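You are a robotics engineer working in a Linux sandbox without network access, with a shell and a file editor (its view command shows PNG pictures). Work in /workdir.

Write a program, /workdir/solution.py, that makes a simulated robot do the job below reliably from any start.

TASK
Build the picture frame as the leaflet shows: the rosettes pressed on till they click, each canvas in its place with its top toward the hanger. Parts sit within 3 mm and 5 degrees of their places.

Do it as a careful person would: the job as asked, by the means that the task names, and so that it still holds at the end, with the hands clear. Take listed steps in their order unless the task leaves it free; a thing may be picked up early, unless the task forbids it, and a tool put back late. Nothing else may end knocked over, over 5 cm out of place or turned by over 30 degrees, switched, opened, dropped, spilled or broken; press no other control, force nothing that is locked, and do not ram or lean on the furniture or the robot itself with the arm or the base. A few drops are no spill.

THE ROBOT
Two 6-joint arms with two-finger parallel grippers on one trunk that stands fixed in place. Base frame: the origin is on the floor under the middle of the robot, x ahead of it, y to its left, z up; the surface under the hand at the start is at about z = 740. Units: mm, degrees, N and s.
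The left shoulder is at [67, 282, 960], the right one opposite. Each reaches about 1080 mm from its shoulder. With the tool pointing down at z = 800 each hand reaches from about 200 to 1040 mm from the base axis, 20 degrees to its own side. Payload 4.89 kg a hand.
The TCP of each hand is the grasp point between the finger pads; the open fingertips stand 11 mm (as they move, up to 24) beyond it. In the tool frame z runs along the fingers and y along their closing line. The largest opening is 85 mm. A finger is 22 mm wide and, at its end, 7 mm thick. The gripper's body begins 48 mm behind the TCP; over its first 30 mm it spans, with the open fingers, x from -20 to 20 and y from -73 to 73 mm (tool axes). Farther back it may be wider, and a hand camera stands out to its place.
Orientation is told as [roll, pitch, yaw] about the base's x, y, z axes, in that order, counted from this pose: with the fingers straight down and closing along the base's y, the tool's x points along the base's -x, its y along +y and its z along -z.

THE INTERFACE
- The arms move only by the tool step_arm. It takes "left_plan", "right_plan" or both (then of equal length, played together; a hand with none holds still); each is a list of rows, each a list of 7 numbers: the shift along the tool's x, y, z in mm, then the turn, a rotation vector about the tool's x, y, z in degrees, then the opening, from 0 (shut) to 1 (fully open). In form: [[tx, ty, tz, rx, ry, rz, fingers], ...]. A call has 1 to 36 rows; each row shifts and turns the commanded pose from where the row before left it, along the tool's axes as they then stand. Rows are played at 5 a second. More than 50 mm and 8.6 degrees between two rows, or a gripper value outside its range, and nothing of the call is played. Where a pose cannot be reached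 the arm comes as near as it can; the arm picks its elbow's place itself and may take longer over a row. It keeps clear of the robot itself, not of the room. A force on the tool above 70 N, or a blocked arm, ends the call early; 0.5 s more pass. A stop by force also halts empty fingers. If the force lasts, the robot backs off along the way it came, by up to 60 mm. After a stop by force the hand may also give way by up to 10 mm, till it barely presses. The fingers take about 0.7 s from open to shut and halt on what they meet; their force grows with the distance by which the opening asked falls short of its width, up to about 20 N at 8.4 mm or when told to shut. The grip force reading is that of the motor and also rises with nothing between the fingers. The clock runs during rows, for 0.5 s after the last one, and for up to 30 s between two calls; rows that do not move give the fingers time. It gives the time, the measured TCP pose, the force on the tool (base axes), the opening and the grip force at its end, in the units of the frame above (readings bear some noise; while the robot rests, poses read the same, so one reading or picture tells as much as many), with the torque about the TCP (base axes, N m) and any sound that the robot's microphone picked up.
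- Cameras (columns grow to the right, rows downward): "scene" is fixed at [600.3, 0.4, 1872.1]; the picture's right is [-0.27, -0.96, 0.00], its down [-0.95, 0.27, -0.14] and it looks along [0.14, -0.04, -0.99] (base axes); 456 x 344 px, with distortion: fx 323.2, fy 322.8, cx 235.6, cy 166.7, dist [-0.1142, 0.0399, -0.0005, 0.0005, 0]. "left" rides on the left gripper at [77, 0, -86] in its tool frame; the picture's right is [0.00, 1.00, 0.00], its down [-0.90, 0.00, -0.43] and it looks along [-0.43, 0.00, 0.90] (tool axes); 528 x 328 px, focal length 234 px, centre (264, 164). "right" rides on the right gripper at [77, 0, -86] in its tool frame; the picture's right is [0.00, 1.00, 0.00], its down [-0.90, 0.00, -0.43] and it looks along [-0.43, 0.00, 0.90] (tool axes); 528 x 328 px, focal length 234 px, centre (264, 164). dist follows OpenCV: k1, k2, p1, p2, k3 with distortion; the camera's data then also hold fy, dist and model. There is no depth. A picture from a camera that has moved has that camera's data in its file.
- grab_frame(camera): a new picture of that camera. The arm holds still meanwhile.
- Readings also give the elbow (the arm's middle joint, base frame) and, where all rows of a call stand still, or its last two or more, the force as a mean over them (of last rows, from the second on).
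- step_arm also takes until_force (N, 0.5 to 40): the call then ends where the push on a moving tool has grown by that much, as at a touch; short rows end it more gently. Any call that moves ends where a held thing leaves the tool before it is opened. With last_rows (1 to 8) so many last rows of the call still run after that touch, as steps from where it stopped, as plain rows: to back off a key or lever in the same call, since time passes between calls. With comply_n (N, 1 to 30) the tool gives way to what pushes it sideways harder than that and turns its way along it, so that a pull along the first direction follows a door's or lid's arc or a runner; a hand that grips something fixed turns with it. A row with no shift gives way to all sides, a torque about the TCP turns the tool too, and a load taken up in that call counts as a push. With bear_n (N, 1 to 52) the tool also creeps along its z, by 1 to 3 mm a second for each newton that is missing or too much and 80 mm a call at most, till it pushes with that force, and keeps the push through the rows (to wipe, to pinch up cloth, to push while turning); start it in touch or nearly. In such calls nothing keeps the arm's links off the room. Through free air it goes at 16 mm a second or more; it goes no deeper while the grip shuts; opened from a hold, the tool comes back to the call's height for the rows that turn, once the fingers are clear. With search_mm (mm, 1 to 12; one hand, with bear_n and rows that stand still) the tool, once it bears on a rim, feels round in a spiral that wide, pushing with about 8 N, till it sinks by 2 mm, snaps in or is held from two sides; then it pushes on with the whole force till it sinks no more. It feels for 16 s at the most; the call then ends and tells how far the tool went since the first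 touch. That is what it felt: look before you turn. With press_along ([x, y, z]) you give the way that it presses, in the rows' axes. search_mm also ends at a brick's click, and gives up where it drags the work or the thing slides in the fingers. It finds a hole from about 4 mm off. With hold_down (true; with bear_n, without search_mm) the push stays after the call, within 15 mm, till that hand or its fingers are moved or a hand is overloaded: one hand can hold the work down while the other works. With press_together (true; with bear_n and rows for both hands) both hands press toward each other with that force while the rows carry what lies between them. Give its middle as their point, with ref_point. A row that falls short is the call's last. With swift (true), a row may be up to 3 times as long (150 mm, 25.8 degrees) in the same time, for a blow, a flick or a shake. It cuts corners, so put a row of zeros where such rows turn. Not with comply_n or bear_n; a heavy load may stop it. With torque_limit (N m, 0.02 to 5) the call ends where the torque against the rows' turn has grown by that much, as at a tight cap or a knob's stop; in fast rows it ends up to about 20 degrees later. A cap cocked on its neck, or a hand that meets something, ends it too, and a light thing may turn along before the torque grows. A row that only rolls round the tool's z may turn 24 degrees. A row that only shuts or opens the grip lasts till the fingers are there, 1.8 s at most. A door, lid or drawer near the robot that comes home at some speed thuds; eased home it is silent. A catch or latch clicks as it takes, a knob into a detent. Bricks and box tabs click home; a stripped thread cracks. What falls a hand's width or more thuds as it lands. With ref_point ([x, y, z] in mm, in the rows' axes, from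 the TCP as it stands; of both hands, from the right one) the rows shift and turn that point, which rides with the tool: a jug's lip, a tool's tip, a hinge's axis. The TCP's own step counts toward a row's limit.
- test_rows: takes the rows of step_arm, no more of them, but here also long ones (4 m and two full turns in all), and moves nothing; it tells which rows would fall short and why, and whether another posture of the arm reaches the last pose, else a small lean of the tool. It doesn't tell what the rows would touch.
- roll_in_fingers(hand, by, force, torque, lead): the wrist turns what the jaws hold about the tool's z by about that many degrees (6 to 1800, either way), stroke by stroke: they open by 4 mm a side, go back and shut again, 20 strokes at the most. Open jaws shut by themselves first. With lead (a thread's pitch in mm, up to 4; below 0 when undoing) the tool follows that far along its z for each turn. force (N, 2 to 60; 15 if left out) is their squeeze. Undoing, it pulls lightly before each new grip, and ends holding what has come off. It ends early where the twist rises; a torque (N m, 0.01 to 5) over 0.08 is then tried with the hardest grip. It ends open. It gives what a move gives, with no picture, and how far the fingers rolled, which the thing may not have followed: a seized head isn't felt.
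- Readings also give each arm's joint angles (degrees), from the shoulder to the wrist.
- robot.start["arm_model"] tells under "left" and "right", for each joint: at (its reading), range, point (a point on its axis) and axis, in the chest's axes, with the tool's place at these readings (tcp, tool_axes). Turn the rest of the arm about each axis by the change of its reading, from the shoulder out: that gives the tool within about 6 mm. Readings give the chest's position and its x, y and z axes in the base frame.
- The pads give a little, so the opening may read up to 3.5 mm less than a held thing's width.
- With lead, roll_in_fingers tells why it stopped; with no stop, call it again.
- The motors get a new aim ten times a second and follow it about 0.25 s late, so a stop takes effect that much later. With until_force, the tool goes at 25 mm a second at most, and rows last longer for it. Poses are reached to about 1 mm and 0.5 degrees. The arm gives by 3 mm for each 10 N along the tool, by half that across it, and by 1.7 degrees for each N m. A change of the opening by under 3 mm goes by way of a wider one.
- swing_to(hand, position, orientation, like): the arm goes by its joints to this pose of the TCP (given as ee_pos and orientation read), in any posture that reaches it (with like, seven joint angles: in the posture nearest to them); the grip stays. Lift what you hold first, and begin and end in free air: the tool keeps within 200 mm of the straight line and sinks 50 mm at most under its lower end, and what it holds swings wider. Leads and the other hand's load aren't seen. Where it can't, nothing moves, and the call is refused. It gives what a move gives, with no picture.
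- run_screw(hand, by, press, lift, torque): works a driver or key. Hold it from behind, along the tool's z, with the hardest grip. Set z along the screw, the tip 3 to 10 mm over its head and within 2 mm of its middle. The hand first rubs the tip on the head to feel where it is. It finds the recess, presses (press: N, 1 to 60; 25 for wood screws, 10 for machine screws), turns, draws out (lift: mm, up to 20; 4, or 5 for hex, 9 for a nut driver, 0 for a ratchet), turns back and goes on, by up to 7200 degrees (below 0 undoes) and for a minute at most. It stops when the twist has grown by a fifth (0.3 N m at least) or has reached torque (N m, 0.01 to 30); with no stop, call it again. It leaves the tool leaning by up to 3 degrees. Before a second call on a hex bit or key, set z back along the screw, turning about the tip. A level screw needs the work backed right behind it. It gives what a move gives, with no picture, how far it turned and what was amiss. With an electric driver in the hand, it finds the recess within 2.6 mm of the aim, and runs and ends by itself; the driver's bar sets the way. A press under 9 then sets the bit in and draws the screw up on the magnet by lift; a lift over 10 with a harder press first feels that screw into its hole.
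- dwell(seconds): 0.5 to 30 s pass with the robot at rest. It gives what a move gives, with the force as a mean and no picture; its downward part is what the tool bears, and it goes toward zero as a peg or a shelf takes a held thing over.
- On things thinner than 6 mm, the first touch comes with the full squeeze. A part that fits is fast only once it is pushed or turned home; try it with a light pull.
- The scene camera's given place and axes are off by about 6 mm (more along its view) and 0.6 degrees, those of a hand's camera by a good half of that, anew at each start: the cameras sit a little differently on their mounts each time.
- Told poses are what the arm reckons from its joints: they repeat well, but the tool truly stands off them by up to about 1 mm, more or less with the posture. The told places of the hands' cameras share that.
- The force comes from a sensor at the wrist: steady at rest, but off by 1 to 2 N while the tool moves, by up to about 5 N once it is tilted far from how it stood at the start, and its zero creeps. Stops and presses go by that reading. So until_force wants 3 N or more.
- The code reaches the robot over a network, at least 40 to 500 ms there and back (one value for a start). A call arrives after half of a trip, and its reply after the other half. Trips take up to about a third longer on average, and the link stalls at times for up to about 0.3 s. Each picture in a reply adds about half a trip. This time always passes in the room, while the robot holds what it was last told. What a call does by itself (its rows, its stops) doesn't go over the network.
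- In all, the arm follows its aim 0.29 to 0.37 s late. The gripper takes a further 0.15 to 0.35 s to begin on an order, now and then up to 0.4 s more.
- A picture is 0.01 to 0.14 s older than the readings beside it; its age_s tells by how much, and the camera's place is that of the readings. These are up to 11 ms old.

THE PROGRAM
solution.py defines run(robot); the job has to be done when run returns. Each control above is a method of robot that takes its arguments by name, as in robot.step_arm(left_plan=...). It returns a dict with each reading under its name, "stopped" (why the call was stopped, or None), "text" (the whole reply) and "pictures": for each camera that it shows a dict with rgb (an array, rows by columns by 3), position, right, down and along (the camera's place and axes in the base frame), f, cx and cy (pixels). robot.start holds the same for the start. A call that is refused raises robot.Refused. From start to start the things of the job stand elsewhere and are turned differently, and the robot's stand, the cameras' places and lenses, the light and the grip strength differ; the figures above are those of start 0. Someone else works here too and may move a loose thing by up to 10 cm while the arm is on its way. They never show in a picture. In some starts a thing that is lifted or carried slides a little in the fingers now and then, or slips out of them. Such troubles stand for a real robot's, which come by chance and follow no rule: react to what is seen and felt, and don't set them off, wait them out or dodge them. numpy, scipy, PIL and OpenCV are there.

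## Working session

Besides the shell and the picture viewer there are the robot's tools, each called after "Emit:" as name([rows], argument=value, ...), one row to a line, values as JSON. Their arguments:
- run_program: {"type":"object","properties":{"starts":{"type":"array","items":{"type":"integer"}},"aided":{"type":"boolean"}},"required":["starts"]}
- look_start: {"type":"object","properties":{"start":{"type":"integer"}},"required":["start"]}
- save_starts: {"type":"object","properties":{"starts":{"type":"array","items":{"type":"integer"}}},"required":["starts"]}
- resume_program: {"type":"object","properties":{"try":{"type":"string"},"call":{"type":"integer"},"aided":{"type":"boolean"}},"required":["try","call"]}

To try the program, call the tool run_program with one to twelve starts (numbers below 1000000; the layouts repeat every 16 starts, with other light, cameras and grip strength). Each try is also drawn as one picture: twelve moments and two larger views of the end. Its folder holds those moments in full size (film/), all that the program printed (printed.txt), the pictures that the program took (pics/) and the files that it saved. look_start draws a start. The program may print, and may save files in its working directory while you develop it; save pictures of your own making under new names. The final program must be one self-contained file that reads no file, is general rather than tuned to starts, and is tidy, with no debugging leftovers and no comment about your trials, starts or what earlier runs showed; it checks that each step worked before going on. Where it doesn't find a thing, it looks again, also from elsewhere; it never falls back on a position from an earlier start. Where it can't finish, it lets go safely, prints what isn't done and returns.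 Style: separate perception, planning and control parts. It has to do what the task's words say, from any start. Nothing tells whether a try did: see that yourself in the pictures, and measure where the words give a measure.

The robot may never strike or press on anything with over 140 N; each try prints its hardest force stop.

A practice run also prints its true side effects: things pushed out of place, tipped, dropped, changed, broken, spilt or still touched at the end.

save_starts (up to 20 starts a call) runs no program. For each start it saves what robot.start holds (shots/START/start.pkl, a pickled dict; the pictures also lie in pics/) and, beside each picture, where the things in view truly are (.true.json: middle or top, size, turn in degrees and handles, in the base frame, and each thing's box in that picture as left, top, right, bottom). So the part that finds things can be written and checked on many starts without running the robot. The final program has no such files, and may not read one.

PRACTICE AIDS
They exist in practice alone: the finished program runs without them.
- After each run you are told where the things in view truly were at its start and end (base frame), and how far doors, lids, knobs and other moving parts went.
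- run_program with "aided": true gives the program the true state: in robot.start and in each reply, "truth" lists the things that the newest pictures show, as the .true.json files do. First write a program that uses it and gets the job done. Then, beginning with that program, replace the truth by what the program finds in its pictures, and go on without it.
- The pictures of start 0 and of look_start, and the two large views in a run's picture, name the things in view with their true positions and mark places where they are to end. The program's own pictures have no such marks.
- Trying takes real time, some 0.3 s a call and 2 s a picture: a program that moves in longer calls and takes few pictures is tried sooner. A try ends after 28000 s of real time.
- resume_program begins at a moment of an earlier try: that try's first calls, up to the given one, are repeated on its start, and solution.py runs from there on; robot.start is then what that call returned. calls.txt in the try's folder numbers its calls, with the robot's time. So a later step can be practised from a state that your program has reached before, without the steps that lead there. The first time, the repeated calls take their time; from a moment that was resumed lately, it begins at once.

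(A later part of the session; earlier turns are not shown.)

```bash
cd /workdir; cat src/d_planning.py
```

```text
# ======================================================================================
# Planning
# ======================================================================================

CARRY_HEIGHT = TABLE_Z + 42     # of the lowest point of a hand or its load between two places
APPROACH = 45.0                 # height of a hand over its grip before it goes down
BACK_LIMIT = 1060.0             # x up to which a travelling hand is clear of the leaflet
LEANS = np.arange(-45, 46, 7.5)
STEEP_LEANS = (-45, -50, -55)
SIDE_LEANS = (-24, -20, -16, -10, 10, 16, 20, 24)
SKEWS = (-32, -24, -16, 16, 24, 32)
FERRY_COST = 2.0
WIDE_SLACK, NARROW_SLACK = 14.0, 7.0    # by which the fingers open wider than a part that they take
RELEASE_SLACK = 3.0             # by which the fingers open to let go of a part in the frame


class Arm:
    """The reach of one arm."""
    HAND_LENGTH, WRIST_LENGTH, SIDE_OFFSET = 242.0, 99.7, 133.3
    MAX_STRETCH, MAX_ROLL, MIN_WRIST_Z = 809.0, 168.0, TABLE_Z + 85

    def __init__(self, name, start):
        self.name = name
        self.side = 1 if name == "left" else -1
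        self.base = np.array(start["chest position"]) + start["arm_model"][name]["point"][0]

    def posture(self, tools):
        """For tool poses: the span from shoulder to wrist, the last joint's angle, and the wrist's height."""
        ahead = tools[..., :3, 2]
        wrist = tools[..., :3, 3] - self.HAND_LENGTH * ahead - self.base
        heading = (np.arctan2(wrist[..., 1], wrist[..., 0])
                   + self.side * np.arcsin(self.SIDE_OFFSET / np.hypot(wrist[..., 0], wrist[..., 1])))
        normal = np.stack([-np.sin(heading), np.cos(heading), np.zeros_like(heading)], -1)
        link = np.cross(ahead, normal)
        wrist = wrist - self.WRIST_LENGTH * link / np.linalg.norm(link, axis=-1, keepdims=True)
        roll = np.arctan2((normal * tools[..., :3, 0]).sum(-1), (normal * tools[..., :3, 1]).sum(-1))
        return np.sqrt((wrist ** 2).sum(-1) - self.SIDE_OFFSET ** 2), np.degrees(roll), wrist[..., 2] + self.base[2]

    def reaches(self, tools, spare=0.0):
        stretch, roll, height = self.posture(tools)
        return ((stretch <= self.MAX_STRETCH - spare) & (abs(roll) <= self.MAX_ROLL - spare)
                & (height >= self.MIN_WRIST_Z) & (self.side * tools[..., 1, 3] > -320))

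    def works_at(self, tools, spare=0.0):
        """Whether it reaches these poses, and those from which it comes down to them."""
        return self.reaches(tools, spare) & self.reaches(raised(tools, APPROACH), spare)

    @property
    def rest(self):
        return pose((560, 560 * self.side, 1000), TOOL_DOWN)

    def viewpoint(self, target, span, yaw=0.0, pitch=0.0):
        """A tool pose whose camera looks at the target from that far, leaning as much as reach requires."""
        outward = np.cross(target - self.base, UP)
        outward /= np.linalg.norm(outward)
        for lean in np.arange(0, 46, 5):
            rotation = twist(np.r_[0, 0, 0, lean * outward])[:3, :3] @ turn("z", yaw) @ turn("y", pitch) @ TOOL_DOWN
            tool = pose(target, rotation @ CAMERA_MOUNT[:3, :3]) @ pose((0, 0, -span)) @ inverse(CAMERA_MOUNT)
            if self.reaches(tool) and apply(tool, hand_points(MAX_OPENING))[:, 2].min() > CARRY_HEIGHT - 5:
                return tool
        return None


@cache
def hand_points(gap):
    """Points on the outside of a hand with its camera, in the tool frame."""
    outline = Shape(4.0)
    for low, high in hand_boxes(gap):
        outline.block(low, high)
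    directions = np.array([d for d in itertools.product((-1, 0, 1), repeat=3) if any(d)], float)
    housing = CAMERA_MOUNT[:3, 3] + 32 * directions / np.linalg.norm(directions, axis=1, keepdims=True)
    return np.vstack([outline.edges[0], corners_of(hand_boxes(gap)), housing])


def is_clear(points, obstacles, margin):
    """Whether the points can come straight down without touching the table or a level (shape, pose)."""
    points = points[points[:, 2] < CARRY_HEIGHT]
    for shape, place in obstacles:
        local = apply(inverse(place), points)[:, None]
        low, high = shape.boxes[:, 0], shape.boxes[:, 1]
        over = ((local[..., :2] > low[:, :2] - margin) & (local[..., :2] < high[:, :2] + margin)).all(2)
        if (over & (local[..., 2] < high[:, 2] + 1)).any():
            return False
    return bool((points[:, 2] > TABLE_Z + 0.5).all())


@dataclass(eq=False)
class Grip:
    """One way to hold a part. Poses are those of the tool in the part's frame."""
    approach: np.ndarray    # as the fingers shut
    held: np.ndarray        # once the pads have set the part straight
    width: float
    cost: float
    slacks: tuple = (WIDE_SLACK, NARROW_SLACK)

    def points(self, tool, slack):
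        """The hand's outline at a tool pose, from open by slack to shut on the part."""
        return apply(tool, np.vstack([hand_points(self.width), hand_points(self.width + slack)]))


def leaning_grip(kind, shift, yaw, width, lean):
    """The tool pose that centres the pads' contact on the part, with the tool leaning about their closing line."""
    rotation = turn("y", lean) @ TOOL_DOWN
    along, up = np.meshgrid(np.linspace(-FINGER_HALF_WIDTH, FINGER_HALF_WIDTH, 45), np.linspace(0, 20, 41))
    pad = np.c_[along.ravel(), np.zeros(along.size), finger_length(width) - up.ravel()] @ rotation.T
    height = kind.tip_height - pad[:, 2].min()
    touching = pad[pad[:, 2] + height < kind.size[2]]
    return level(shift, 0, 0, yaw) @ pose((-touching[:, 0].mean(), 0, height), rotation)


@cache
def grips_for(kind):
    """The grips that are exact enough to set a part into its place, cheapest first."""
    grips = []
    for (shift, yaw, width), lean in itertools.product(kind.grips, LEANS):
        tool = leaning_grip(kind, shift, yaw, width, lean)
        sighted = all(shows_length(kind, inverse(tool) @ pose((slide, 0, 0)), width) for slide in (-3, 3))
        cost = (lean / 28) ** 2 + (shift / 70) ** 2 + 3 * (not sighted) + 0.4 * (width > 60)
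        if apply(tool, hand_points(width))[:, 2].min() > 1 and apply(tool, CAMERA_MOUNT[:3, 3])[2] > 62:
            grips.append(Grip(tool, tool, width, cost))
    return sorted(grips, key=lambda grip: grip.cost)


def steep_grips(kind):
    for (shift, yaw, width), lean in itertools.product(kind.grips, STEEP_LEANS):
        for skew in (0, kind.symmetry / 2) if kind is ROSETTE else (0,):
            tool = leaning_grip(kind, shift, yaw + skew, width, lean)
            yield Grip(tool, tool, width, 1 + (lean / 28) ** 2 + (shift / 70) ** 2)


def turned_about_tips(grip, rotation):
    tips = pose(apply(grip.held, (0, 0, finger_length(grip.width))))
    return tips @ pose(rotation=rotation) @ inverse(tips) @ grip.held


def sideways_grips(kind):
    """The tool leans to a finger's side; the pads tip the bar as they shut."""
    for grip, lean in itertools.product(grips_for(kind), SIDE_LEANS):
        tool = turned_about_tips(grip, turn("x", lean))
        tool = raised(tool, 1.0 - grip.points(tool, NARROW_SLACK)[:, 2].min())
        tips = apply(tool, [(x, y, finger_length(grip.width)) for y in (-grip.width / 2, grip.width / 2)
                            for x in (-FINGER_HALF_WIDTH, FINGER_HALF_WIDTH)])
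        if tips[:, 2].reshape(2, 2).min(1).max() < kind.size[2] - 2.8:
            yield Grip(tool, grip.held, grip.width, grip.cost + 2 + (lean / 12) ** 2, (NARROW_SLACK,))


def skew_grips(kind):
    """The tool stands askew; the pads swing the bar round on the table as they shut."""
    for grip, skew in itertools.product(grips_for(kind), SKEWS):
        angle = np.radians(abs(skew))
        slack = round(grip.width * (1 / np.cos(angle) - 1) + 2 * FINGER_HALF_WIDTH * np.tan(angle) + WIDE_SLACK)
        if grip.held[2, 2] > -0.85:
            yield Grip(turned_about_tips(grip, turn("z", skew)), grip.held, grip.width,
                       grip.cost + 5 + (skew / 15) ** 2, (slack,))


@cache
def fetching_grips_for(kind):
    """The exact grips and rougher ones that reach farther, cheapest first."""
    grips = [*grips_for(kind), *steep_grips(kind)]
    if kind.landmarks:
        grips += [*sideways_grips(kind), *skew_grips(kind)]
    return sorted(grips, key=lambda grip: grip.cost)


@dataclass(eq=False)
class Move:
    """One carry: a part goes to its slot, or to a spot from which it can be taken there."""
    arm: Arm
    part: Part
    turned: float           # by which of its symmetries the part's frame is turned for the grip
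    grip: Grip
    slack: float            # by which the fingers open wider than the part
    target: np.ndarray
    slot: Slot
    cost: float

    @property
    def source(self):
        return self.part.place @ level(0, 0, 0, self.turned)


class Layout:
    """Where everything is thought to be."""

    def __init__(self, board, table_map):
        self.board = board
        self.table_map = table_map
        self.loose = []
        self.fitted = {}    # slot: the pose of its part in the board's frame

    def open_slots(self):
        """The empty slots of the first step that is not done."""
        steps = ([slot for slot in step if slot not in self.fitted] for step in STEPS)
        return next((slots for slots in steps if slots), [])

    def missing(self):
        """How many parts of each kind are known neither in the frame nor on the table."""
        needed = Counter(slot.kind for slot in SLOTS if slot not in self.fitted)
        return needed - Counter(part.kind for part in self.loose)

    def walls(self, slot):
        """The slots of the fitted bars by which the slot's part has to go."""
        if slot.kind.motif:
            return [wall for wall in self.fitted
                    if wall.kind.landmarks and abs(apply(inverse(wall.seat), slot.seat[:3, 3])[1]) < 50]
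        return [wall for wall in self.fitted if slot.kind is SHORT_DIVIDER and wall.kind is LONG_DIVIDER]

    def seat(self, slot):
        """Where the slot's part belongs: midway between its walls, or in their notch, as they stand."""
        shift = np.zeros(3)
        for wall in self.walls(slot):
            nearest = (apply(inverse(wall.seat), slot.seat[:3, 3])[0], 0, 0)
            offset = (apply(self.fitted[wall], nearest) - apply(wall.seat, nearest)) * (1, 1, 0)
            across = wall.seat[:3, 1]
            shift += across * (across @ offset) / 2 if slot.kind.motif else offset
        return self.board @ pose(shift) @ slot.seat

    def frame(self, without=None):
        """The board and what is on it, as (shape, pose)."""
        return [(BOARD.shape, self.board)] + [(slot.kind.shape, self.board @ place)
                                              for slot, place in self.fitted.items() if slot is not without]

    def bodies(self, without=None):
        return self.frame() + [(part.kind.shape, part.place) for part in self.loose if part is not without]

    def near(self, place, without=None):
        return [body for body in self.bodies(without)
                if distance(body[1], place) < 230 + np.linalg.norm(body[0].corners[-1])]

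    def touches_leaflet(self, points):
        return self.table_map.lookup(self.table_map.leaflet, points).any()


class Planner:
    """Chooses arms, grips and the order of the parts within a step."""

    def __init__(self, arms, layout):
        self.arms, self.layout = arms, layout
        self.shunned = []   # tool poses under which something has gone wrong

    def shuns(self, tool):
        return any(distance(tool, other) < 8 and angle_between(tool, other) < 5 for other in self.shunned)

    def placings(self, slot):
        """The (arm, grip) with which a part can be set into the slot, cheapest first."""
        seat = raised(self.layout.seat(slot), slot.kind.release_height)
        obstacles = self.layout.frame(without=slot)
        result = []
        for grip in grips_for(slot.kind):
            tool = seat @ grip.held
            arms = [arm for arm in self.arms if arm.works_at(tool, spare=3)]
            if arms and not self.shuns(tool) and is_clear(grip.points(tool, RELEASE_SLACK), obstacles, 0.7):
                result += [(arm, grip) for arm in arms]
        return result

    def has_room(self, arm, tool, width):
        """Whether a hand that holds something so wide can go down to that pose at the frame."""
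        points = apply(raised(tool, 1.5), hand_points(width))
        return arm.reaches(tool, spare=-5) and is_clear(points, self.layout.frame(), 0.0)

    def picking(self, arm, part, place, grip):
        """(turn, slack) with which the arm can take a part at that place by the grip, or None."""
        for turned in np.arange(0, 360, part.kind.symmetry):
            tool = place @ level(0, 0, 0, turned) @ grip.approach
            if not arm.works_at(tool, spare=-5 * (grip.cost > 3.5)) or self.shuns(tool):
                continue
            obstacles = self.layout.near(tool, without=part)
            for slack in np.minimum(grip.slacks, MAX_OPENING - grip.width):
                points = grip.points(tool, slack)
                if grip.approach is not grip.held:
                    swept = apply(tool @ inverse(grip.held), part.kind.shape.edges[0])
                    points = np.vstack([points, np.maximum(swept, (-np.inf, -np.inf, TABLE_Z + 1))])
                if is_clear(points, obstacles, 2.0) and not self.layout.touches_leaflet(points):
                    return turned, slack
        return None

    def direct(self, part, slot, placings):
        for arm, grip in placings:
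            way = self.picking(arm, part, part.place, grip)
            if way:
                cost = grip.cost + 0.3 * (way[1] < WIDE_SLACK) + distance(part.place, self.layout.seat(slot)) / 2000
                return Move(arm, part, way[0], grip, way[1], self.layout.seat(slot), slot, cost)
        return None

    def free_spots(self, part):
        """Level poses on the bare table, with room for the fingers all round."""
        table_map = self.layout.table_map
        free = table_map.top & ~table_map.covered_by(Part(BOARD, self.layout.board), 20)
        for other in self.layout.loose:
            if other is not part:
                free &= ~table_map.covered_by(other, 0)
        for tool in self.shunned:
            free &= np.linalg.norm(table_map.points[..., :2] - tool[:2, 3], axis=2) > 15
        room = cv2.distanceTransform(free.astype(np.uint8), cv2.DIST_L2, 3) * table_map.STEP > 24
        yaws = np.arange(0, 360, 15 if part.kind is not ROSETTE else 45)
        spots = np.array([level(x, y, TABLE_Z, yaw) for x in range(660, 961, 20) for y in range(-520, 521, 20)
                          for yaw in yaws])
        length, width, _ = part.kind.size
        outline = np.array([(x, y, 0, 1) for x in np.linspace(-length / 2, length / 2, 9)
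                            for y in (-width / 2, 0, width / 2)])
        points = np.einsum("nij,kj->nki", spots, outline)
        return spots[table_map.lookup(room, points).all(1)]

    def resting_spot(self, arm, kind, held, tool):
        """The free spot on which a load can be set down with the least travel, or None."""
        spots = self.free_spots(Part(kind, tool @ held))
        tools = spots @ inverse(held)
        effort = np.linalg.norm(tools[:, :3, 3] - tool[:3, 3], axis=1) - 40 * (tools[:, :3, 0] @ tool[:3, 0])
        effort[~arm.works_at(tools, spare=10)] = np.inf
        return spots[effort.argmin()] if np.isfinite(effort).any() else None

    def ferry(self, part, slot, placings):
        """A carry to a spot on the table from which the part can go to the slot."""
        spots = self.free_spots(part)
        seat = self.layout.seat(slot)
        detour = sum(np.linalg.norm(spots[:, :2, 3] - place[:2, 3], axis=1) for place in (part.place, seat))
        onward = np.full(len(spots), np.inf)
        for arm, grip in placings[:12]:
            onward = np.minimum(onward, np.where(arm.works_at(spots @ grip.held, spare=10), grip.cost, np.inf))
        best = None
        for grip, arm in itertools.product(fetching_grips_for(part.kind), self.arms):
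            floor = FERRY_COST + 0.4 * grip.cost
            if not np.isfinite(onward).any() or best and floor + onward.min() >= best.cost - 0.3:
                break
            way = self.picking(arm, part, part.place, grip)
            if way:
                costs = np.where(arm.works_at(spots @ grip.held, spare=6), floor + onward + detour / 2000, np.inf)
                if costs.min() < (best.cost if best else np.inf):
                    best = Move(arm, part, way[0], grip, way[1], spots[costs.argmin()], None, costs.min())
        return best

    def move_for(self, part, slot, placings):
        move = self.direct(part, slot, placings)
        if placings and (move is None or move.cost > FERRY_COST + placings[0][1].cost + 0.3):
            options = [option for option in (move, self.ferry(part, slot, placings)) if option]
            move = min(options, key=lambda option: option.cost, default=None)
        return move

    def next_move(self, slots):
        """The cheapest carry of the best pairing of loose parts with these slots, or None. Strays go first."""
        parts = [part for part in self.layout.loose if any(part.kind is slot.kind for slot in slots)]
        parts = [part for part in parts if part.is_stray] or parts
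        costs, placings = np.full((len(slots), len(parts)), 1e6), [self.placings(slot) for slot in slots]
        for (i, slot), (j, part) in itertools.product(enumerate(slots), enumerate(parts)):
            if part.kind is slot.kind and placings[i]:
                move = self.direct(part, slot, placings[i])
                costs[i, j] = min(move.cost if move else np.inf, FERRY_COST + placings[i][0][1].cost + 0.5)
        for i, j in sorted(zip(*linear_sum_assignment(costs)), key=lambda pair: costs[pair]):
            move = costs[i, j] < 1e6 and self.move_for(parts[j], slots[i], placings[i])
            if move:
                return move
        return None


def yaw_and_lean(tool):
    """Splits a tool's orientation into a turn about the upright and a lean in the turned frame."""
    axis = np.cross(-UP, tool[:3, 2])
    lean = axis / (np.linalg.norm(axis) + 1e-12) * np.degrees(np.arccos(np.clip(-tool[2, 2], -1, 1)))
    yaw = yaw_of(twist(np.r_[0, 0, 0, -lean])[:3, :3] @ tool[:3, :3] @ TOOL_DOWN)
    return yaw, turn("z", -yaw) @ lean


def route(arm, start, goal, outline):
    """Tool poses from start to goal that keep an outline (tool frame) over the parts and off the leaflet."""
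    def made_safe(tool):
        points = apply(tool, outline)
        tool = pose((min(0, BACK_LIMIT - points[:, 0].max()), 0, max(0, CARRY_HEIGHT - points[:, 2].min()))) @ tool
        inward = np.r_[arm.base[:2] - tool[:2, 3], 0]
        while arm.posture(tool)[0] > arm.MAX_STRETCH + 1:
            tool = pose(3 * inward / np.linalg.norm(inward)) @ tool
        return tool

    def at_height_of(tool, other):
        return raised(tool, max(0, other[2, 3] - tool[2, 3]))

    (yaw, lean), (goal_yaw, goal_lean) = yaw_and_lean(start), yaw_and_lean(goal)
    if distance(start, goal) < 12 and angle_between(start, goal) < 4:
        return [goal]
    candidates = []
    for swing in wrap(goal_yaw - yaw) + np.array([0, -360, 360]):
        count = 2 + int(max(distance(start, goal) / 35, abs(swing) / 7, np.linalg.norm(goal_lean - lean) / 7))
        tools = [made_safe(pose(start[:3, 3] + share * (goal[:3, 3] - start[:3, 3]), turn("z", yaw + share * swing))
                           @ twist(np.r_[0, 0, 0, lean + share * (goal_lean - lean)]) @ pose(rotation=TOOL_DOWN))
                 for share in np.linspace(0, 1, count)]
        candidates.append((abs(np.unwrap(arm.posture(np.array(tools))[1], period=360)).max(), tools))
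        if candidates[-1][0] < 174:
            break
    tools = min(candidates, key=lambda candidate: candidate[0])[1]
    return [at_height_of(start, tools[0]), *tools, at_height_of(goal, tools[-1]), goal]
```

```bash
cd /workdir; cat src/e_control.py src/dev.py
```

```text
# ======================================================================================
# Control
# ======================================================================================

class Setback(Exception):
    """A step did not work, but the job can go on after a fresh look."""


class FrameLost(Setback):
    """The frame does not show where it was thought to be."""


@dataclass
class Load:
    """What a hand holds."""
    kind: Kind
    held: np.ndarray    # its pose in the tool frame
    width: float        # between the pads

    @classmethod
    def taken(cls, kind, grip, place):
        """The load once the pads have centred and straightened a part at that place in the tool frame."""
        pinched = np.array([apply(grip.held, (0, 0, finger_length(grip.width)))[0], 0, kind.size[2] / 2])
        middle = apply(place, pinched) * (1, 0, 1)
        return cls(kind, pose(middle, grip.held[:3, :3].T) @ pose(-pinched), grip.width)

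    @property
    def pinch(self):
        """The point of its underside below the pads, in its own frame."""
        return apply(inverse(self.held), (0, 0, finger_length(self.width) - 4)) * (1, 1, 0)


class Hand:
    """Moves one arm and takes the pictures of its camera."""
    ROWS_PER_CALL = 36

    def __init__(self, robot, name):
        self.robot, self.name = robot, name
        self.arm = Arm(name, robot.start)
        self.camera = Camera(CAMERA_MOUNT)
        self.reading = robot.start
        self.opening = MAX_OPENING
        self.load = None
        self.clicked = False

    @property
    def tool(self):
        angles = Rotation.from_euler("xyz", self.reading[self.name + "_orientation"], degrees=True)
        return pose(self.reading[self.name + "_ee_pos"], angles.as_matrix() @ TOOL_DOWN)

    @property
    def gap(self):
        return self.reading[self.name + "_finger_gap"]

    @property
    def force(self):
        return np.array(self.reading[self.name + "_force"])

    @property
    def outline(self):
        """Points round the hand and its load, in the tool frame."""
        if self.load is None:
            return hand_points(round(self.opening))
        return np.vstack([hand_points(self.load.width), apply(self.load.held, self.load.kind.shape.corners)])

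    @property
    def is_holding(self):
        return self.load is not None and -4 < self.gap - self.load.width < 3

    def check_load(self):
        if not self.is_holding:
            raise Setback(f"the {self.load.kind.name} has left the fingers")

    def listen(self, reply):
        self.reading = {**self.reading, **reply}
        self.clicked |= "snap" in reply["text"] or "click" in reply["text"]
        return reply

    def look(self):
        picture = self.listen(self.robot.grab_frame(camera=self.name))["pictures"][self.name]
        return View(picture, self.camera, self.tool[:3, 3], self.load.width if self.is_holding else self.gap)

    def play(self, rows, **options):
        """Plays rows of shifts and turns. Returns why they were stopped, or None."""
        plan = [[*map(float, row), self.opening / MAX_OPENING] for row in rows]
        for first in range(0, len(plan), self.ROWS_PER_CALL):
            rows_of_call = {self.name + "_plan": plan[first:first + self.ROWS_PER_CALL]}
            stopped = self.listen(self.robot.step_arm(**rows_of_call, **options))["stopped"]
            if stopped:
                return stopped
        return None

    def follow(self, tools, stride=35.0, swing=7.0, **options):
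        """Goes through the poses in rows of at most stride mm and swing degrees."""
        rows, last = [], self.tool
        for tool in tools:
            way = untwist(inverse(last) @ tool)
            count = int(np.ceil(max(np.linalg.norm(way[:3]) / stride, np.linalg.norm(way[3:]) / swing) - 1e-3))
            stops = [twist(way * i / max(count, 1)) for i in range(count + 1)]
            rows += [untwist(inverse(a) @ b) for a, b in zip(stops, stops[1:])]
            last = tool if count else last
        return self.play(rows or [np.zeros(6)], **options)

    def travel(self, goal, opening=None):
        """Goes to a pose over the parts. The fingers take the new opening on the way."""
        if opening is not None:
            self.opening = opening
        stopped = self.follow(route(self.arm, self.tool, goal, self.outline))
        if stopped:
            raise Setback(f"the {self.name} arm was stopped: {stopped}")

    def rise(self, least=0.0):
        """Goes straight up until it is over the parts."""
        height = max(least, CARRY_HEIGHT - apply(self.tool, self.outline)[:, 2].min())
        if height > 0:
            self.follow([raised(self.tool, min(height, 5)), raised(self.tool, height)], stride=14)

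    def set_opening(self, opening):
        self.opening = float(np.clip(opening, 0, MAX_OPENING))
        self.play([np.zeros(6)])

    def let_go(self, slack):
        self.set_opening(self.load.width + slack)
        self.load = None
        self.rise(30)

    def lower(self, height, force=4.0, stride=1.2):
        """Goes straight down to that height of the TCP. Returns whether it got there without a touch."""
        return not self.follow([raised(self.tool, height - self.tool[2, 3])], stride=stride, until_force=force)

    def bear_down(self, rows, force, **options):
        self.play(rows, bear_n=force, press_along=[float(v) for v in -self.tool[2, :3]], **options)

    def feel_for_pegs(self):
        """Bears down and feels round in a spiral until the load sinks in."""
        self.bear_down([np.zeros(6)] * 4, 10, search_mm=4)

    def rub_round(self, radius):
        """Bears down lightly and takes the load once round a small circle, so that it can drop into its place."""
        angle = np.linspace(0, 2 * np.pi, 14)
        places = np.pad(radius * np.c_[np.cos(angle), np.sin(angle)], ((2, 2), (0, 1)))
        self.bear_down(np.pad(np.diff(places, axis=0) @ self.tool[:3, :3], ((0, 0), (0, 3))), 3.5)
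        self.follow([raised(self.tool, 1.2)])

    def miss(self, goal):
        """How the middle of the load stands off where it would at the goal, and its ends by its yaw."""
        now, wanted = self.tool @ self.load.held, goal @ self.load.held
        swing = np.radians(wrap(yaw_of(now) - yaw_of(wanted)))
        return now[:3, 3] - wanted[:3, 3], abs(swing) * self.load.kind.size[0] / 2

    def settle(self, goal):
        """Works the load onto its goal. The joints stick, so each try swings those that have to move."""
        for attempt in range(7):
            shift, swing = self.miss(goal)
            tolerance = 0.4 + 0.04 * attempt
            if swing > tolerance:
                aim = self.tool @ twist(untwist(inverse(self.tool) @ goal) * 0.8)
                loosen = twist((0, 0, 0, 0, 0, 1.2))
            elif np.hypot(*shift[:2]) + swing / 2 > 1.1 * tolerance:
                aim, loosen = pose(-0.8 * shift) @ self.tool, pose()
            else:
                return
            self.follow([pose((0, 1.5, 3)) @ aim @ loosen, raised(aim, 1.5), aim])


class Hands:
    """Both hands. One of them works while the other waits out of its way."""

    def __init__(self, robot):
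        self.left, self.right = Hand(robot, "left"), Hand(robot, "right")
        self.active = self.left

    def __iter__(self):
        return iter((self.left, self.right))

    def use(self, name):
        for hand in self:
            if hand.name != name and distance(hand.tool, hand.arm.rest) > 20:
                self.active = hand
                hand.travel(hand.arm.rest, MAX_OPENING)
        self.active = getattr(self, name)
        return self.active

    def park(self):
        for hand in self:
            hand.rise()
            hand.opening = MAX_OPENING
            hand.follow(route(hand.arm, hand.tool, hand.arm.rest, hand.outline))


# ---- development aids (not part of the final program) ----
import resource, pickle, time, os, sys, traceback
np.set_printoptions(precision=2, suppress=True, linewidth=220)
DEV = dict(n=0, calls=0, log=[], views=[], t0=time.time())
def _log(*a):
    DEV['log'].append(f"[{DEV['calls']}] " + ' '.join(str(x) for x in a))
def _mv(a, b):
    return untwist(inverse(a) @ b)
def _wrap(owner, name, after=None, before=None):
    old = owner[name] if isinstance(owner, dict) else getattr(owner, name)
    def new(*a, **k):
        s = before(*a, **k) if before else None
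        r = old(*a, **k)
        if after: after(r, s, *a, **k)
        return r
    if isinstance(owner, dict): owner[name] = new
    else: setattr(owner, name, new)
class _Robot:
    def __init__(s, r): s.r = r; s.start = r.start; s.Refused = r.Refused
    def grab_frame(s, **k):
        DEV['calls'] += 1; t = time.time(); r = s.r.grab_frame(**k); DEV['tp'] = DEV.get('tp', 0) + time.time() - t
        return r
    def step_arm(s, **k):
        DEV['calls'] += 1; t = time.time(); r = s.r.step_arm(**k); DEV['ts'] = DEV.get('ts', 0) + time.time() - t
        h = 'left' if 'left_plan' in k else 'right'
        opt = {a: b for a, b in k.items() if 'plan' not in a and a != 'press_along'}
        extra = [l for l in r['text'].split('\n') if not any(l.startswith(p) for p in ('left_', 'right_', 'clock', 'chest'))]
        _log('   step', h, len(k[h + '_plan']), opt or '', 't', r['clock'], r[h + '_ee_pos'], r[h + '_orientation'], 'F', r[h + '_force'], 'M', r[h + '_moment'], 'gap', r[h + '_finger_gap'], ' | '.join(extra)[:300])
        return r
def _look(v, s, hand):
    v.n = DEV['n']; DEV['n'] += 1
    DEV['views'].append(dict(n=v.n, call=DEV['calls'], hand=hand.name, rgb=v.rgb, tool=v.tool, gap=v.gap, focal=v.focal, centre=v.centre, mount=hand.camera.mount, table=hand.camera.table_colour, fits=[]))
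    _log('   look', v.n)
_wrap(Hand, 'look', _look)
_KINDS = {k.name: k for k in [BOARD] + [s.kind for s in SLOTS]}
_SHAPES = {id(k.shape): k.name for k in _KINDS.values()}
def _note(views, what, kind, before, after, support, occ=()):
    for v in views:
        DEV['views'][v.n]['fits'].append(dict(what=what, kind=kind.name, before=before, after=after, support=support, occ=[(_SHAPES[id(s)], p) for s, p in occ]))
    _log('  ', what, kind.name, [v.n for v in views], f'sup {support:.2f}', 'moved', _mv(before, after), 'at', after[:3, 3], f'{yaw_of(after):.1f}')
G = globals()
_wrap(G, 'fit_lying', lambda r, s, views, part, occluders=(), *a, **k: _note(views, 'lying', part.kind, part.place, r[0], r[1], occluders))
_wrap(G, 'track_held', lambda r, s, view, kind, held, keen, occ=(): _note([view], 'held', kind, view.tool @ held, view.tool @ r[0], r[1], occ))
_wrap(G, 'fit_held', lambda r, s, view, kind, held, doubt, *a: _log('      try', doubt, f'{r[1]:.2f}', _mv(held, r[0])))
_wrap(G, 'fit_frame', lambda r, s, views, bodies, occ=(), *a, **k: _note(views, 'board', BOARD, bodies[0][1], r[0], r[1], list(occ) + bodies[1:]))
_wrap(G, 'fit_fitted', lambda r, s, views, kind, place, occ, play=2: _note(views, 'fitted' if play > 1 else 'wall', kind, place, r[0], r[1], occ))
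_wrap(G, 'calibrate', lambda r, s, views, board: _log('calibrate', len(views), None if r is None else (r[:3, 3], yaw_of(r)), _mv(CAMERA_MOUNT, views[0].camera.mount)))
_wrap(G, 'detect', lambda r, s, *a, **k: _log('detect', [(p.kind.name, p.place[:2, 3].round().tolist(), round(yaw_of(p.place)), round(float(p.score), 2)) for p in r]))
_wrap(G, 'hanger_side', lambda r, s, *a: _log(f'hanger {r:.2f}'))
_wrap(G, 'presence', lambda r, s, S, kind, place: _log(f'   presence {kind.name} {r:.2f}') if r < 0.15 and r != 0 else None)
_wrap(G, 'climb', lambda r, s, S, kind, place: _log('   climb', untwist(place), '->', untwist(r), colour_scores(S, kind, r[None])))
_wrap(G, 'fit_stray', lambda r, s, views, kind, place, occ: _log('   stray fit', untwist(r[0]), f'{r[1]:.2f}'))
def _stray(r, s, views, kind, bodies, middles):
    DEV.setdefault('strays', []).append(dict(views=[v.n for v in views], kind=kind.name, occ=[(_SHAPES[id(a)], p) for a, p in bodies], middles=middles.astype('f4')))
    _log('STRAY', kind.name, [v.n for v in views], None if r is None else (r.place[:3, 3], round(yaw_of(r.place)), 'tilt', round(tilt_of(r.place)), round(float(r.score), 2)))
    if r: _note(views, 'stray', kind, r.place, r.place, r.score, bodies)
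_wrap(G, 'find_stray', _stray)
_wrap(Hand, 'miss', lambda r, s, hand, goal: _log('   miss', r[0], f'{r[1]:.2f}'))
_wrap(Job, 'height_over_seat', lambda r, s, *a: _log(f'   height {r:.1f}' if len(a) == 3 else f'   corner {r:.1f}'))
_wrap(G, 'motif_match', lambda r, s, view, kind, *a, **k: _log('   motif', kind.name, np.array(r)))
def _gs(g):
    y, l = yaw_and_lean(g.approach); return f"x{apply(g.held,(0,0,24))[0]:.0f} yaw{y:.0f} lean{l[1]:.0f} side{l[0]:.0f} w{g.width:.0f}"
def _state(job):
    L = job.layout
    return dict(cams={n: (h.camera.mount, 0, h.camera.table_colour, h.opening) for n, h in ((h.name, h) for h in job.hands)}, board=L.board,
                loose=[(p.kind.name, p.place) for p in L.loose], fitted={SLOTS.index(s): p for s, p in L.fitted.items()})
def _carry(job, move, *a, **k):
    DEV.setdefault('states', {})[DEV['calls']] = _state(job); DEV['map'] = (job.layout.table_map.top, job.layout.table_map.leaflet)
    _log('CARRY', move.part.kind.name, move.part.place[:2, 3], move.arm.name, _gs(move.grip), 'slack', move.slack, '->', move.slot.label if move.slot else ('spot', move.target[:2, 3], round(yaw_of(move.target))), f'cost {move.cost:.2f} real {time.time()-DEV["t0"]:.0f}s')
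_wrap(Job, 'carry', None, _carry)
_old_init = Setback.__init__
def _sb(self, *a): _old_init(self, *a); _log('SETBACK', *a)
Setback.__init__ = _sb
_run = run
def run(robot):
    try:
        _run(_Robot(robot))
    except Exception:
        _log(traceback.format_exc()); print(traceback.format_exc()[-700:])
    finally:
        open('log.txt', 'w').write('\n'.join(DEV['log']) + '\n')
        pickle.dump({k: DEV.get(k) for k in ('views', 'states', 'map', 'strays')}, open('dev.pkl', 'wb'))
        print('calls', DEV['calls'], 'views', DEV['n'], f'real {time.time()-DEV["t0"]:.0f}s (steps {DEV.get("ts",0):.0f} pics {DEV.get("tp",0):.0f} cpu {time.process_time():.0f} mem {resource.getrusage(0).ru_maxrss//1024})')
```

```bash
cd /workdir; cat src/f_job.py
```

```text
# ======================================================================================
# The job
# ======================================================================================

SURVEY_TARGETS = ((790, 430), (790, 130), (980, 130), (980, 430))
CALIBRATION_VIEWS = ((220, 0, 0), (160, 50, 0), (160, 95, 0), (160, 135, 0), (160, 0, -30), (160, -45, 0),
                     (160, -90, -25), (160, -135, 0))     # span, yaw and pitch
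SEARCH_VIEWS = ((320, 0), (240, 100), (240, -100))          # span and yaw
RUB_RADII = (1.6, 1.0, 2.2, 1.3)
NUDGES = ((0, 0), (0, 0), (0.7, 0.7), (-0.7, -0.7))
LEAST_SUPPORT = 0.42
PATIENCE = 16       # so many carries or searches in a row may fail to add a part to the frame


class Eyes:
    """Takes the hands round for pictures and keeps the layout up to date."""

    def __init__(self, hands):
        self.hands = hands
        self.layout = None

    def views_from(self, hand, viewpoints):
        views = []
        for tool in viewpoints:
            if tool is not None:
                hand.travel(tool, MAX_OPENING)
                views.append(hand.look())
        return views

    def views_round(self, hand, place, spans_and_yaws):
        target = np.r_[place[:2, 3], TABLE_Z]
        return self.views_from(hand, [hand.arm.viewpoint(target, span, yaw * hand.arm.side)
                                      for span, yaw in spans_and_yaws])

    def survey(self):
        """Pictures of the whole table."""
        views = []
        for name in ("left", "right"):
            hand = self.hands.use(name)
            targets = [np.array([x, y * hand.arm.side, TABLE_Z]) for x, y in SURVEY_TARGETS]
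            views += self.views_from(hand, [hand.arm.viewpoint(target, 345) for target in targets])
        return views

    def find_board(self, views):
        """Finds the board and its hanger, and learns from it how the cameras sit. Returns its pose."""
        table_map = TableMap(views)
        found = detect(table_map, views, {BOARD: 1}, table_map.top)
        if not found:
            raise Setback("the board is not to be seen")
        board, close_views = found[0].place, []
        for name in ("right", "left"):
            hand = self.hands.use(name)
            target = board[:3, 3] + (-30, 50 * hand.arm.side, 0)
            own_views = self.views_from(hand, [hand.arm.viewpoint(target, span, yaw * hand.arm.side, pitch)
                                               for span, yaw, pitch in CALIBRATION_VIEWS])
            board = calibrate(own_views, board)
            if board is None:
                raise Setback(f"the {name} camera's views of the board do not agree")
            close_views += own_views
        hanger = hanger_side(close_views, board)
        if abs(hanger) < 0.1:
            raise Setback("the hanger is not to be seen")
        return board @ level(0, 0, 0, 0 if hanger > 0 else 180)

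    def get_ready(self):
        views = self.survey()
        self.layout = Layout(self.find_board(views), TableMap(views))
        self.look_for_parts(views, self.layout.table_map)

    # ---- loose parts -------------------------------------------------------------------

    def look_for_parts(self, views, table_map, least_support=0.0):
        """Forgets the parts that have gone from their places, and looks for the missing ones on the table."""
        layout = self.layout
        if layout.loose:
            surprises = [Surprise(view, layout.frame()) for view in views]
            layout.loose = [part for part in layout.loose if presence(surprises, part.kind, part.place) > -0.1]
        allowed = table_map.seen & layout.table_map.lookup(layout.table_map.top, table_map.points)
        for part in [Part(BOARD, layout.board), *layout.loose]:
            allowed &= ~table_map.covered_by(part, 3)
        layout.loose += detect(table_map, views, layout.missing(), allowed, least_support)

    def look_for_strays(self, views, place):
        """Looks for missing parts that have come to lie in their slots or anywhere else near a place."""
        layout = self.layout
        steps = np.arange(-200, 201, 5)
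        middles = np.array(list(itertools.product(steps, steps, (7, 15, 23, 31)))) + np.r_[place[:2, 3], TABLE_Z]
        middles = middles[layout.table_map.lookup(layout.table_map.top, middles)]
        for slot in layout.open_slots():
            if layout.missing()[slot.kind] and slot.kind is not ROSETTE:
                self.sees_in_place(views, slot)
        for kind in {slot.kind for slot in layout.open_slots()} & set(layout.missing()):
            stray = find_stray(views, kind, layout.bodies(), middles)
            if stray:
                layout.loose.append(stray)

    def look_near(self, hand, place):
        """Looks afresh round a place, and from more sides as long as something is missing."""
        views = []
        for span_and_yaw in SEARCH_VIEWS:
            views += self.views_round(hand, place, [span_and_yaw])
            if views:
                self.look_for_parts(views, TableMap.around(views, place), 0.55)
                if not self.layout.missing():
                    return
        if views:
            self.look_for_strays(views, place)

    def look_everywhere(self):
        views = self.survey()
        self.look_for_parts(views, TableMap(views))
        if self.layout.missing():
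            self.look_near(self.hands.active, self.layout.board)

    def sight_part(self, hand, part, shift):
        """Checks that a part lies where it was, and refines its place."""
        view, others = hand.look(), self.layout.near(part.place, without=part)
        place, support = fit_lying([view], part, others, shift)
        if support < LEAST_SUPPORT or presence([Surprise(view, others)], part.kind, place) < 0:
            self.layout.loose.remove(part)
            raise Setback(f"the {part.kind.name} is not where it was")
        part.place = place
        if part.kind.motif and motif_match(view, part.kind, place)[1] < -0.2:
            part.place = place @ level(0, 0, 0, 180)
            raise Setback(f"the {part.kind.name} lies the other way up")

    def sight_load(self, hand, keen=True, occluders=()):
        """Looks how the load sits in the fingers. Returns the view."""
        hand.check_load()
        load, view = hand.load, hand.look()
        held, support = track_held(view, load.kind, load.held, keen, occluders)
        if support > 0.35:
            load.held = held
        return view

    # ---- the frame ---------------------------------------------------------------------

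    def fit_board(self, views, board, occluders=(), shift=4.0):
        """The board's pose near a guess, and its support. Canvases have too much play to count."""
        bodies = shifted(self.layout.frame(), board @ inverse(self.layout.board))
        return fit_frame(views, [body for body in bodies if body[0].picture is None],
                         [*occluders, *(body for body in bodies if body[0].picture is not None)], shift)

    def sight_frame(self, views, occluders=(), walls=()):
        """Refines where the frame stands, and where the given walls stand in it."""
        layout = self.layout
        board, support = self.fit_board(views, layout.board, occluders)
        if support < 0.55:
            wide_board, wide_support = self.fit_board(views, layout.board, occluders, 12)
            if wide_support > max(0.55, support + 0.15):
                board, support = wide_board, wide_support
        if support < 0.35:
            raise FrameLost("the board is not where it was")
        layout.board = board
        for wall in walls:
            place, support = fit_fitted(views, wall.kind, board @ layout.fitted[wall],
                                        [*occluders, *layout.frame(without=wall)], play=0.25)
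            if support > 0.5:
                layout.fitted[wall] = inverse(board) @ place

    def find_frame(self, hand):
        """Looks for the frame, as far as it is built, round the place where it was."""
        layout = self.layout
        views = self.views_round(hand, layout.board, ((345, 0), (345, 70)))
        table_map = TableMap.around(views, layout.board)
        kind = replace(BOARD, mounted=tuple((slot.kind.shape, place) for slot, place in layout.fitted.items()))
        guesses = [layout.board]
        for part in table_map.find(kind, table_map.seen, 1):
            swing = wrap(yaw_of(part.place) - yaw_of(layout.board), 180)
            guesses.append(level(*part.place[:3, 3], yaw_of(layout.board) + swing))
        board, support = max((self.fit_board(views, guess, shift=10) for guess in guesses), key=lambda fit: fit[1])
        if support < LEAST_SUPPORT:
            raise FrameLost("the board is not to be seen")
        layout.board = board

    def sees_in_place(self, views, slot):
        """Whether the slot's part shows in it, the right way up. If so, it is noted as fitted."""
        layout, kind = self.layout, slot.kind
        others = layout.frame(without=slot)
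        place, support = fit_fitted(views, kind, layout.seat(slot), others)
        seen = (support > LEAST_SUPPORT and distance(place, layout.board @ slot.seat) < 2.8
                and presence([Surprise(view, others) for view in views], kind, place) > 0
                and (not kind.motif or sum(motif_match(view, kind, place)[1] for view in views) > 0))
        if seen:
            layout.fitted[slot] = inverse(layout.board) @ place
        return seen

    def check_slots(self, views, slots):
        """Takes a part off the list of the fitted if it does not show in its slot. A rosette's click is proof enough."""
        for slot in slots:
            if not self.sees_in_place(views, slot) and slot.kind is not ROSETTE:
                del self.layout.fitted[slot]
                raise Setback(f"the {slot.label} does not show in its place")

    def inspect(self, hand):
        """A last look at the finished picture."""
        views = self.views_round(hand, self.layout.board, ((210, 0), (210, 100)))
        self.sight_frame(views)
        self.check_slots(views, STEPS[-1])


class Job:
    """Plans and carries until the frame is built."""

    def __init__(self, robot):
        self.hands = Hands(robot)
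        self.eyes = Eyes(self.hands)
        self.planner = None
        self.done = False

    @property
    def layout(self):
        return self.eyes.layout

    # ---- one carry ---------------------------------------------------------------------

    def pick(self, hand, move):
        part, grip = move.part, move.grip
        hand.travel(raised(move.source @ grip.approach, APPROACH), grip.width + move.slack)
        self.eyes.sight_part(hand, part, 6)
        goal = move.source @ grip.approach
        hand.follow([raised(goal, 28)], stride=10)
        hand.follow([goal], stride=5, until_force=8)
        self.eyes.sight_part(hand, part, 3)
        if abs(hand.tool[2, 3] - goal[2, 3]) > 2.5 or distance(hand.tool, move.source @ grip.approach) > 3.5:
            raise Setback(f"the fingers did not get round the {part.kind.name}")
        hand.set_opening(0)
        hand.load = Load.taken(part.kind, grip, inverse(hand.tool) @ move.source)
        self.layout.loose.remove(part)
        if not hand.is_holding:
            hand.let_go(move.slack)
            raise Setback(f"the fingers missed the {part.kind.name}")
        hand.rise(15)
        hand.check_load()

    def put_down(self, hand, spot):
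        """Sets the load on the table."""
        hand.travel(raised(spot, CARRY_HEIGHT - TABLE_Z) @ inverse(hand.load.held))
        self.eyes.sight_load(hand)
        goal = spot @ inverse(hand.load.held)
        if not hand.follow([raised(goal, 25), raised(goal, 4)], stride=5, until_force=6):
            hand.lower(goal[2, 3] - 2)
        hand.check_load()
        if hand.tool[2, 3] > goal[2, 3] + 9:
            raise Setback(f"something is in the way of the {hand.load.kind.name}")
        self.layout.loose.append(Part(hand.load.kind, spot))
        hand.let_go(NARROW_SLACK)

    def height_over_seat(self, hand, slot, points=None):
        """How high the load stands over its seat, at the pads or at the highest of some of its points."""
        points = [hand.load.pinch] if points is None else points
        height = apply(inverse(self.layout.seat(slot)) @ hand.tool @ hand.load.held, points)[:, 2].max()
        return height - slot.kind.release_height

    def rub_in(self, hand, slot, bottom):
        """Rubs a divider or a canvas that has caught on an edge until it goes down."""
        height = self.height_over_seat(hand, slot)
        for radius in RUB_RADII:
            if height < (2.3 if slot.kind.motif else 1.0) or not hand.is_holding:
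                return
            hand.rub_round(radius)
            hand.lower(bottom)
            before, height = height, self.height_over_seat(hand, slot)
            if before - 0.7 < height < 2.3:
                return

    def set_in(self, hand, slot, goal):
        """One try to take the load down to its seat. Returns whether it is in."""
        kind = slot.kind
        entry, bottom = raised(goal, kind.entry_height + 3.5), goal[2, 3] + (kind.release_height or -2.5)
        hand.clicked = False
        if hand.follow([entry], stride=5, until_force=8):
            return False
        hand.settle(entry)
        hand.lower(bottom)
        if kind not in (LONG_RAIL, SHORT_RAIL, ROSETTE):
            self.rub_in(hand, slot, bottom)
        elif self.height_over_seat(hand, slot) > 3 and hand.is_holding and not hand.clicked:
            hand.feel_for_pegs()
        if kind is ROSETTE:
            if not hand.clicked and hand.is_holding and self.height_over_seat(hand, slot) < 6:
                hand.lower(goal[2, 3] - 10, 25, stride=1)
            return hand.clicked
        self.eyes.sight_load(hand, False, self.layout.frame())
        return (self.height_over_seat(hand, slot) < 2.3
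                and self.height_over_seat(hand, slot, kind.shape.corners[::2]) < 4.5)

    def insert(self, hand, slot):
        """Takes the load to its slot and sets it in, with a fresh look after each miss."""
        layout, load = self.layout, hand.load
        seat = layout.seat(slot)
        hand.travel(raised(seat, CARRY_HEIGHT - seat[2, 3]) @ inverse(load.held))
        for nudge in NUDGES:
            view = self.eyes.sight_load(hand)
            self.eyes.sight_frame([view], [(slot.kind.shape, view.tool @ load.held)], layout.walls(slot))
            goal = layout.seat(slot) @ pose((*nudge, 0)) @ inverse(load.held)
            if not self.planner.has_room(hand.arm, raised(goal, slot.kind.release_height), load.width):
                raise Setback(f"the {slot.kind.name} sits badly in the fingers")
            if self.set_in(hand, slot, goal):
                return
            hand.rise()
        raise Setback(f"the {slot.label} does not go in")

    def carry(self, move):
        hand, slot = self.hands.use(move.arm.name), move.slot
        self.pick(hand, move)
        if slot is None:
            self.put_down(hand, move.target)
            return
        self.insert(hand, slot)
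        hand.let_go(RELEASE_SLACK if slot.kind.motif else NARROW_SLACK)
        self.layout.fitted[slot] = inverse(self.layout.board) @ self.layout.seat(slot)
        view = hand.look()
        self.eyes.sight_frame([view])
        self.eyes.check_slots([view], [slot])

    # ---- the whole ---------------------------------------------------------------------

    def empty(self, hand):
        """Lifts a hand clear and puts its load, if any, back on the table."""
        if not hand.is_holding:
            hand.load = None
        hand.rise()
        if hand.load:
            spot = self.planner.resting_spot(hand.arm, hand.load.kind, hand.load.held, hand.tool)
            if spot is None:
                raise Setback(f"there is no room for the {hand.load.kind.name}")
            self.put_down(hand, spot)

    def recover(self, setback):
        """Empties the hand and looks afresh at the place where things went wrong."""
        hand = self.hands.active
        place = hand.tool
        self.empty(hand)
        if self.planner:
            self.planner.shunned.append(place)
            if isinstance(setback, FrameLost):
                self.eyes.find_frame(hand)
            self.eyes.look_near(hand, place)

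    def advance(self):
        """Does the next thing that has to be done."""
        if self.planner is None:
            self.eyes.get_ready()
            self.planner = Planner([hand.arm for hand in self.hands], self.layout)
        slots = self.layout.open_slots()
        if not slots:
            self.eyes.inspect(self.hands.active)
            self.done = True
            return
        if any(self.layout.missing()[slot.kind] for slot in slots):
            self.eyes.look_everywhere()
            slots = self.layout.open_slots()
        move = self.planner.next_move(slots)
        if move:
            self.carry(move)
        elif self.planner.shunned:
            self.planner.shunned.clear()
        elif slots:
            print("no way to fetch the", slots[0].label)
            self.layout.loose = [part for part in self.layout.loose if part.kind is not slots[0].kind]

    def build(self):
        setback, most_fitted, fruitless = None, 0, 0
        while not self.done and fruitless < PATIENCE:
            try:
                if setback:
                    self.recover(setback)
                setback = None
                self.advance()
            except Setback as trouble:
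                print(trouble)
                setback = trouble
            fitted = len(self.layout.fitted) if self.layout else 0
            most_fitted, fruitless = max(most_fitted, fitted), 0 if fitted > most_fitted else fruitless + 1

    def finish(self):
        """Lets go of whatever is held, takes the hands clear and says what is not done."""
        hand = self.hands.active
        try:
            self.empty(hand)
        except Setback as trouble:
            print(trouble)
            if hand.load:
                hand.lower(TABLE_Z, stride=3)
                hand.let_go(NARROW_SLACK)
        self.hands.park()
        left = [slot.label for slot in SLOTS if not self.layout or slot not in self.layout.fitted]
        print("not done: " + ", ".join(left) if left else "the frame is built")


def run(robot):
    job = Job(robot)
    try:
        job.build()
    except robot.Refused as refusal:
        print("the robot refused a move:", refusal)
    finally:
        job.finish()
```

```bash
cd /workdir; ls runs; cat sm.py; cat lg.sh; grep -n "short divider" runs/012_start19/log.txt | grep CARRY
```

```text
002_start1
003_start0
004_start0
005_start1
005_start15
005_start5
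006_start1
007_start2
008_start9
009_start9
010_start9
011_start0
011_start15
011_start7
011_start9
012_start16
012_start17
012_start18
012_start19
012_start20
012_start21
012_start22
012_start23
012_start24
012_start25
012_start26
012_start31
013_start16
013_start18
013_start19
013_start23
013_start24
013_start31
"""sm.py RUN : one line per carry"""
import sys,glob,re,os
for d in sorted(glob.glob(f'/workdir/runs/{sys.argv[1]}*')):
    if not os.path.exists(d+'/log.txt'): print('==',d,'NO LOG'); continue
    print('==',d.split('/')[-1]); blocks=open(d+'/log.txt').read().split('CARRY ')
    for i,b in enumerate(blocks[1:],1):
        h=b.split('\n')[0]; m=re.match(r'(.*?) \[.*?\] (left|right) (.*?) slack \S+ -> (.*) cost',h)
        ev=[]
        for l in b.split('\n')[1:]:
            if 'search_mm' in l: ev.append('S'+(re.search(r'first touch: \[(.*?)\]',l).group(1).replace(' ','') if 'first touch: [' in l else '?'))
            if "'bear_n': 3.5" in l: ev.append('rub')
            if ' corner ' in l and float(l.split()[-1])>2: ev.append('c'+l.split()[-1])
            if 'STRAY' in l or 'INJECT' in l: ev.append('<'+re.sub(r'array|[()\[\] ]+',' ',l.split('] ',1)[1])+'>')
            if 'snap' in l: ev.append('snap')
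            if 'thud' in l: ev.append('THUD')
            if 'passed its limit' in l: ev.append('FORCE')
            if 'out of reach' in l: ev.append('REACH')
            if ' height ' in l and ev[-1:]!=['h'+l.split()[-1]]: ev.append('h'+l.split()[-1])
            if 'SETBACK' in l: ev.append('!'+l.split('SETBACK ')[1][4:40]+'!')
            if ' fitted ' in l:
                mm=re.search(r'sup (\S+) moved \[(.*?)\]',l); v=[float(x) for x in mm.group(2).split()]; ev.append(f'V{mm.group(1)}({v[0]:.1f},{v[1]:.1f},{v[2]:.1f},{v[5]:.1f})')
        sup=[float(x) for x in re.findall(r'held .*? sup (\S+)',b)]; bs=[float(x) for x in re.findall(r'board board .*? sup (\S+)',b)]; ly=[float(x) for x in re.findall(r'lying .*? sup (\S+)',b)]
        line=f"{i:2d} {m.group(1)[:13]:13s} {m.group(2)[0]} {m.group(3).replace(' side-0','').replace(' side0','').replace('yaw','y').replace('lean','l')}{' *' if 'spot' in m.group(4) else ''} m{b.count(' miss ')} sup {min(ly,default=0):.2f}/{min(sup,default=0):.2f}/{min(bs,default=0):.2f} "+' '.join(ev)
        if len(sys.argv)<3 or re.search(r' S|!|THUD|FORCE|REACH|rub',line): print(line[:330])
#!/bin/bash
# lg.sh RUN from to : compact log between carries
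f=$(ls -d /workdir/runs/$1* | head -1)/log.txt
awk -v a=$2 -v b=${3:-$2} '/CARRY/{c++} c>=a&&c<=b' $f | grep -v "  look " | sed -E 's/(left|right) joints allow a turn[^|]*\|?//; s/stopped in row ([0-9]+) \((left|right) hand\): the force on the tool changed by as much as[^|]*/TOUCH@\1/; s/stops so far[^|]*\|?//; s/step (left|right) //; s/ +/ /g; s/, /,/g; s/.until_force.: /uf/' | cut -c1-${W:-230}
456:[228] CARRY short divider [ 702.76 -369.36] right x-21 yaw0 lean0 side0 w8 slack 14.0 -> right short divider cost 0.27 real 746s
492:[246] CARRY short divider [1028.46 -373.1 ] right x-27 yaw0 lean-7 side0 w8 slack 14.0 -> left short divider cost 0.46 real 796s
```

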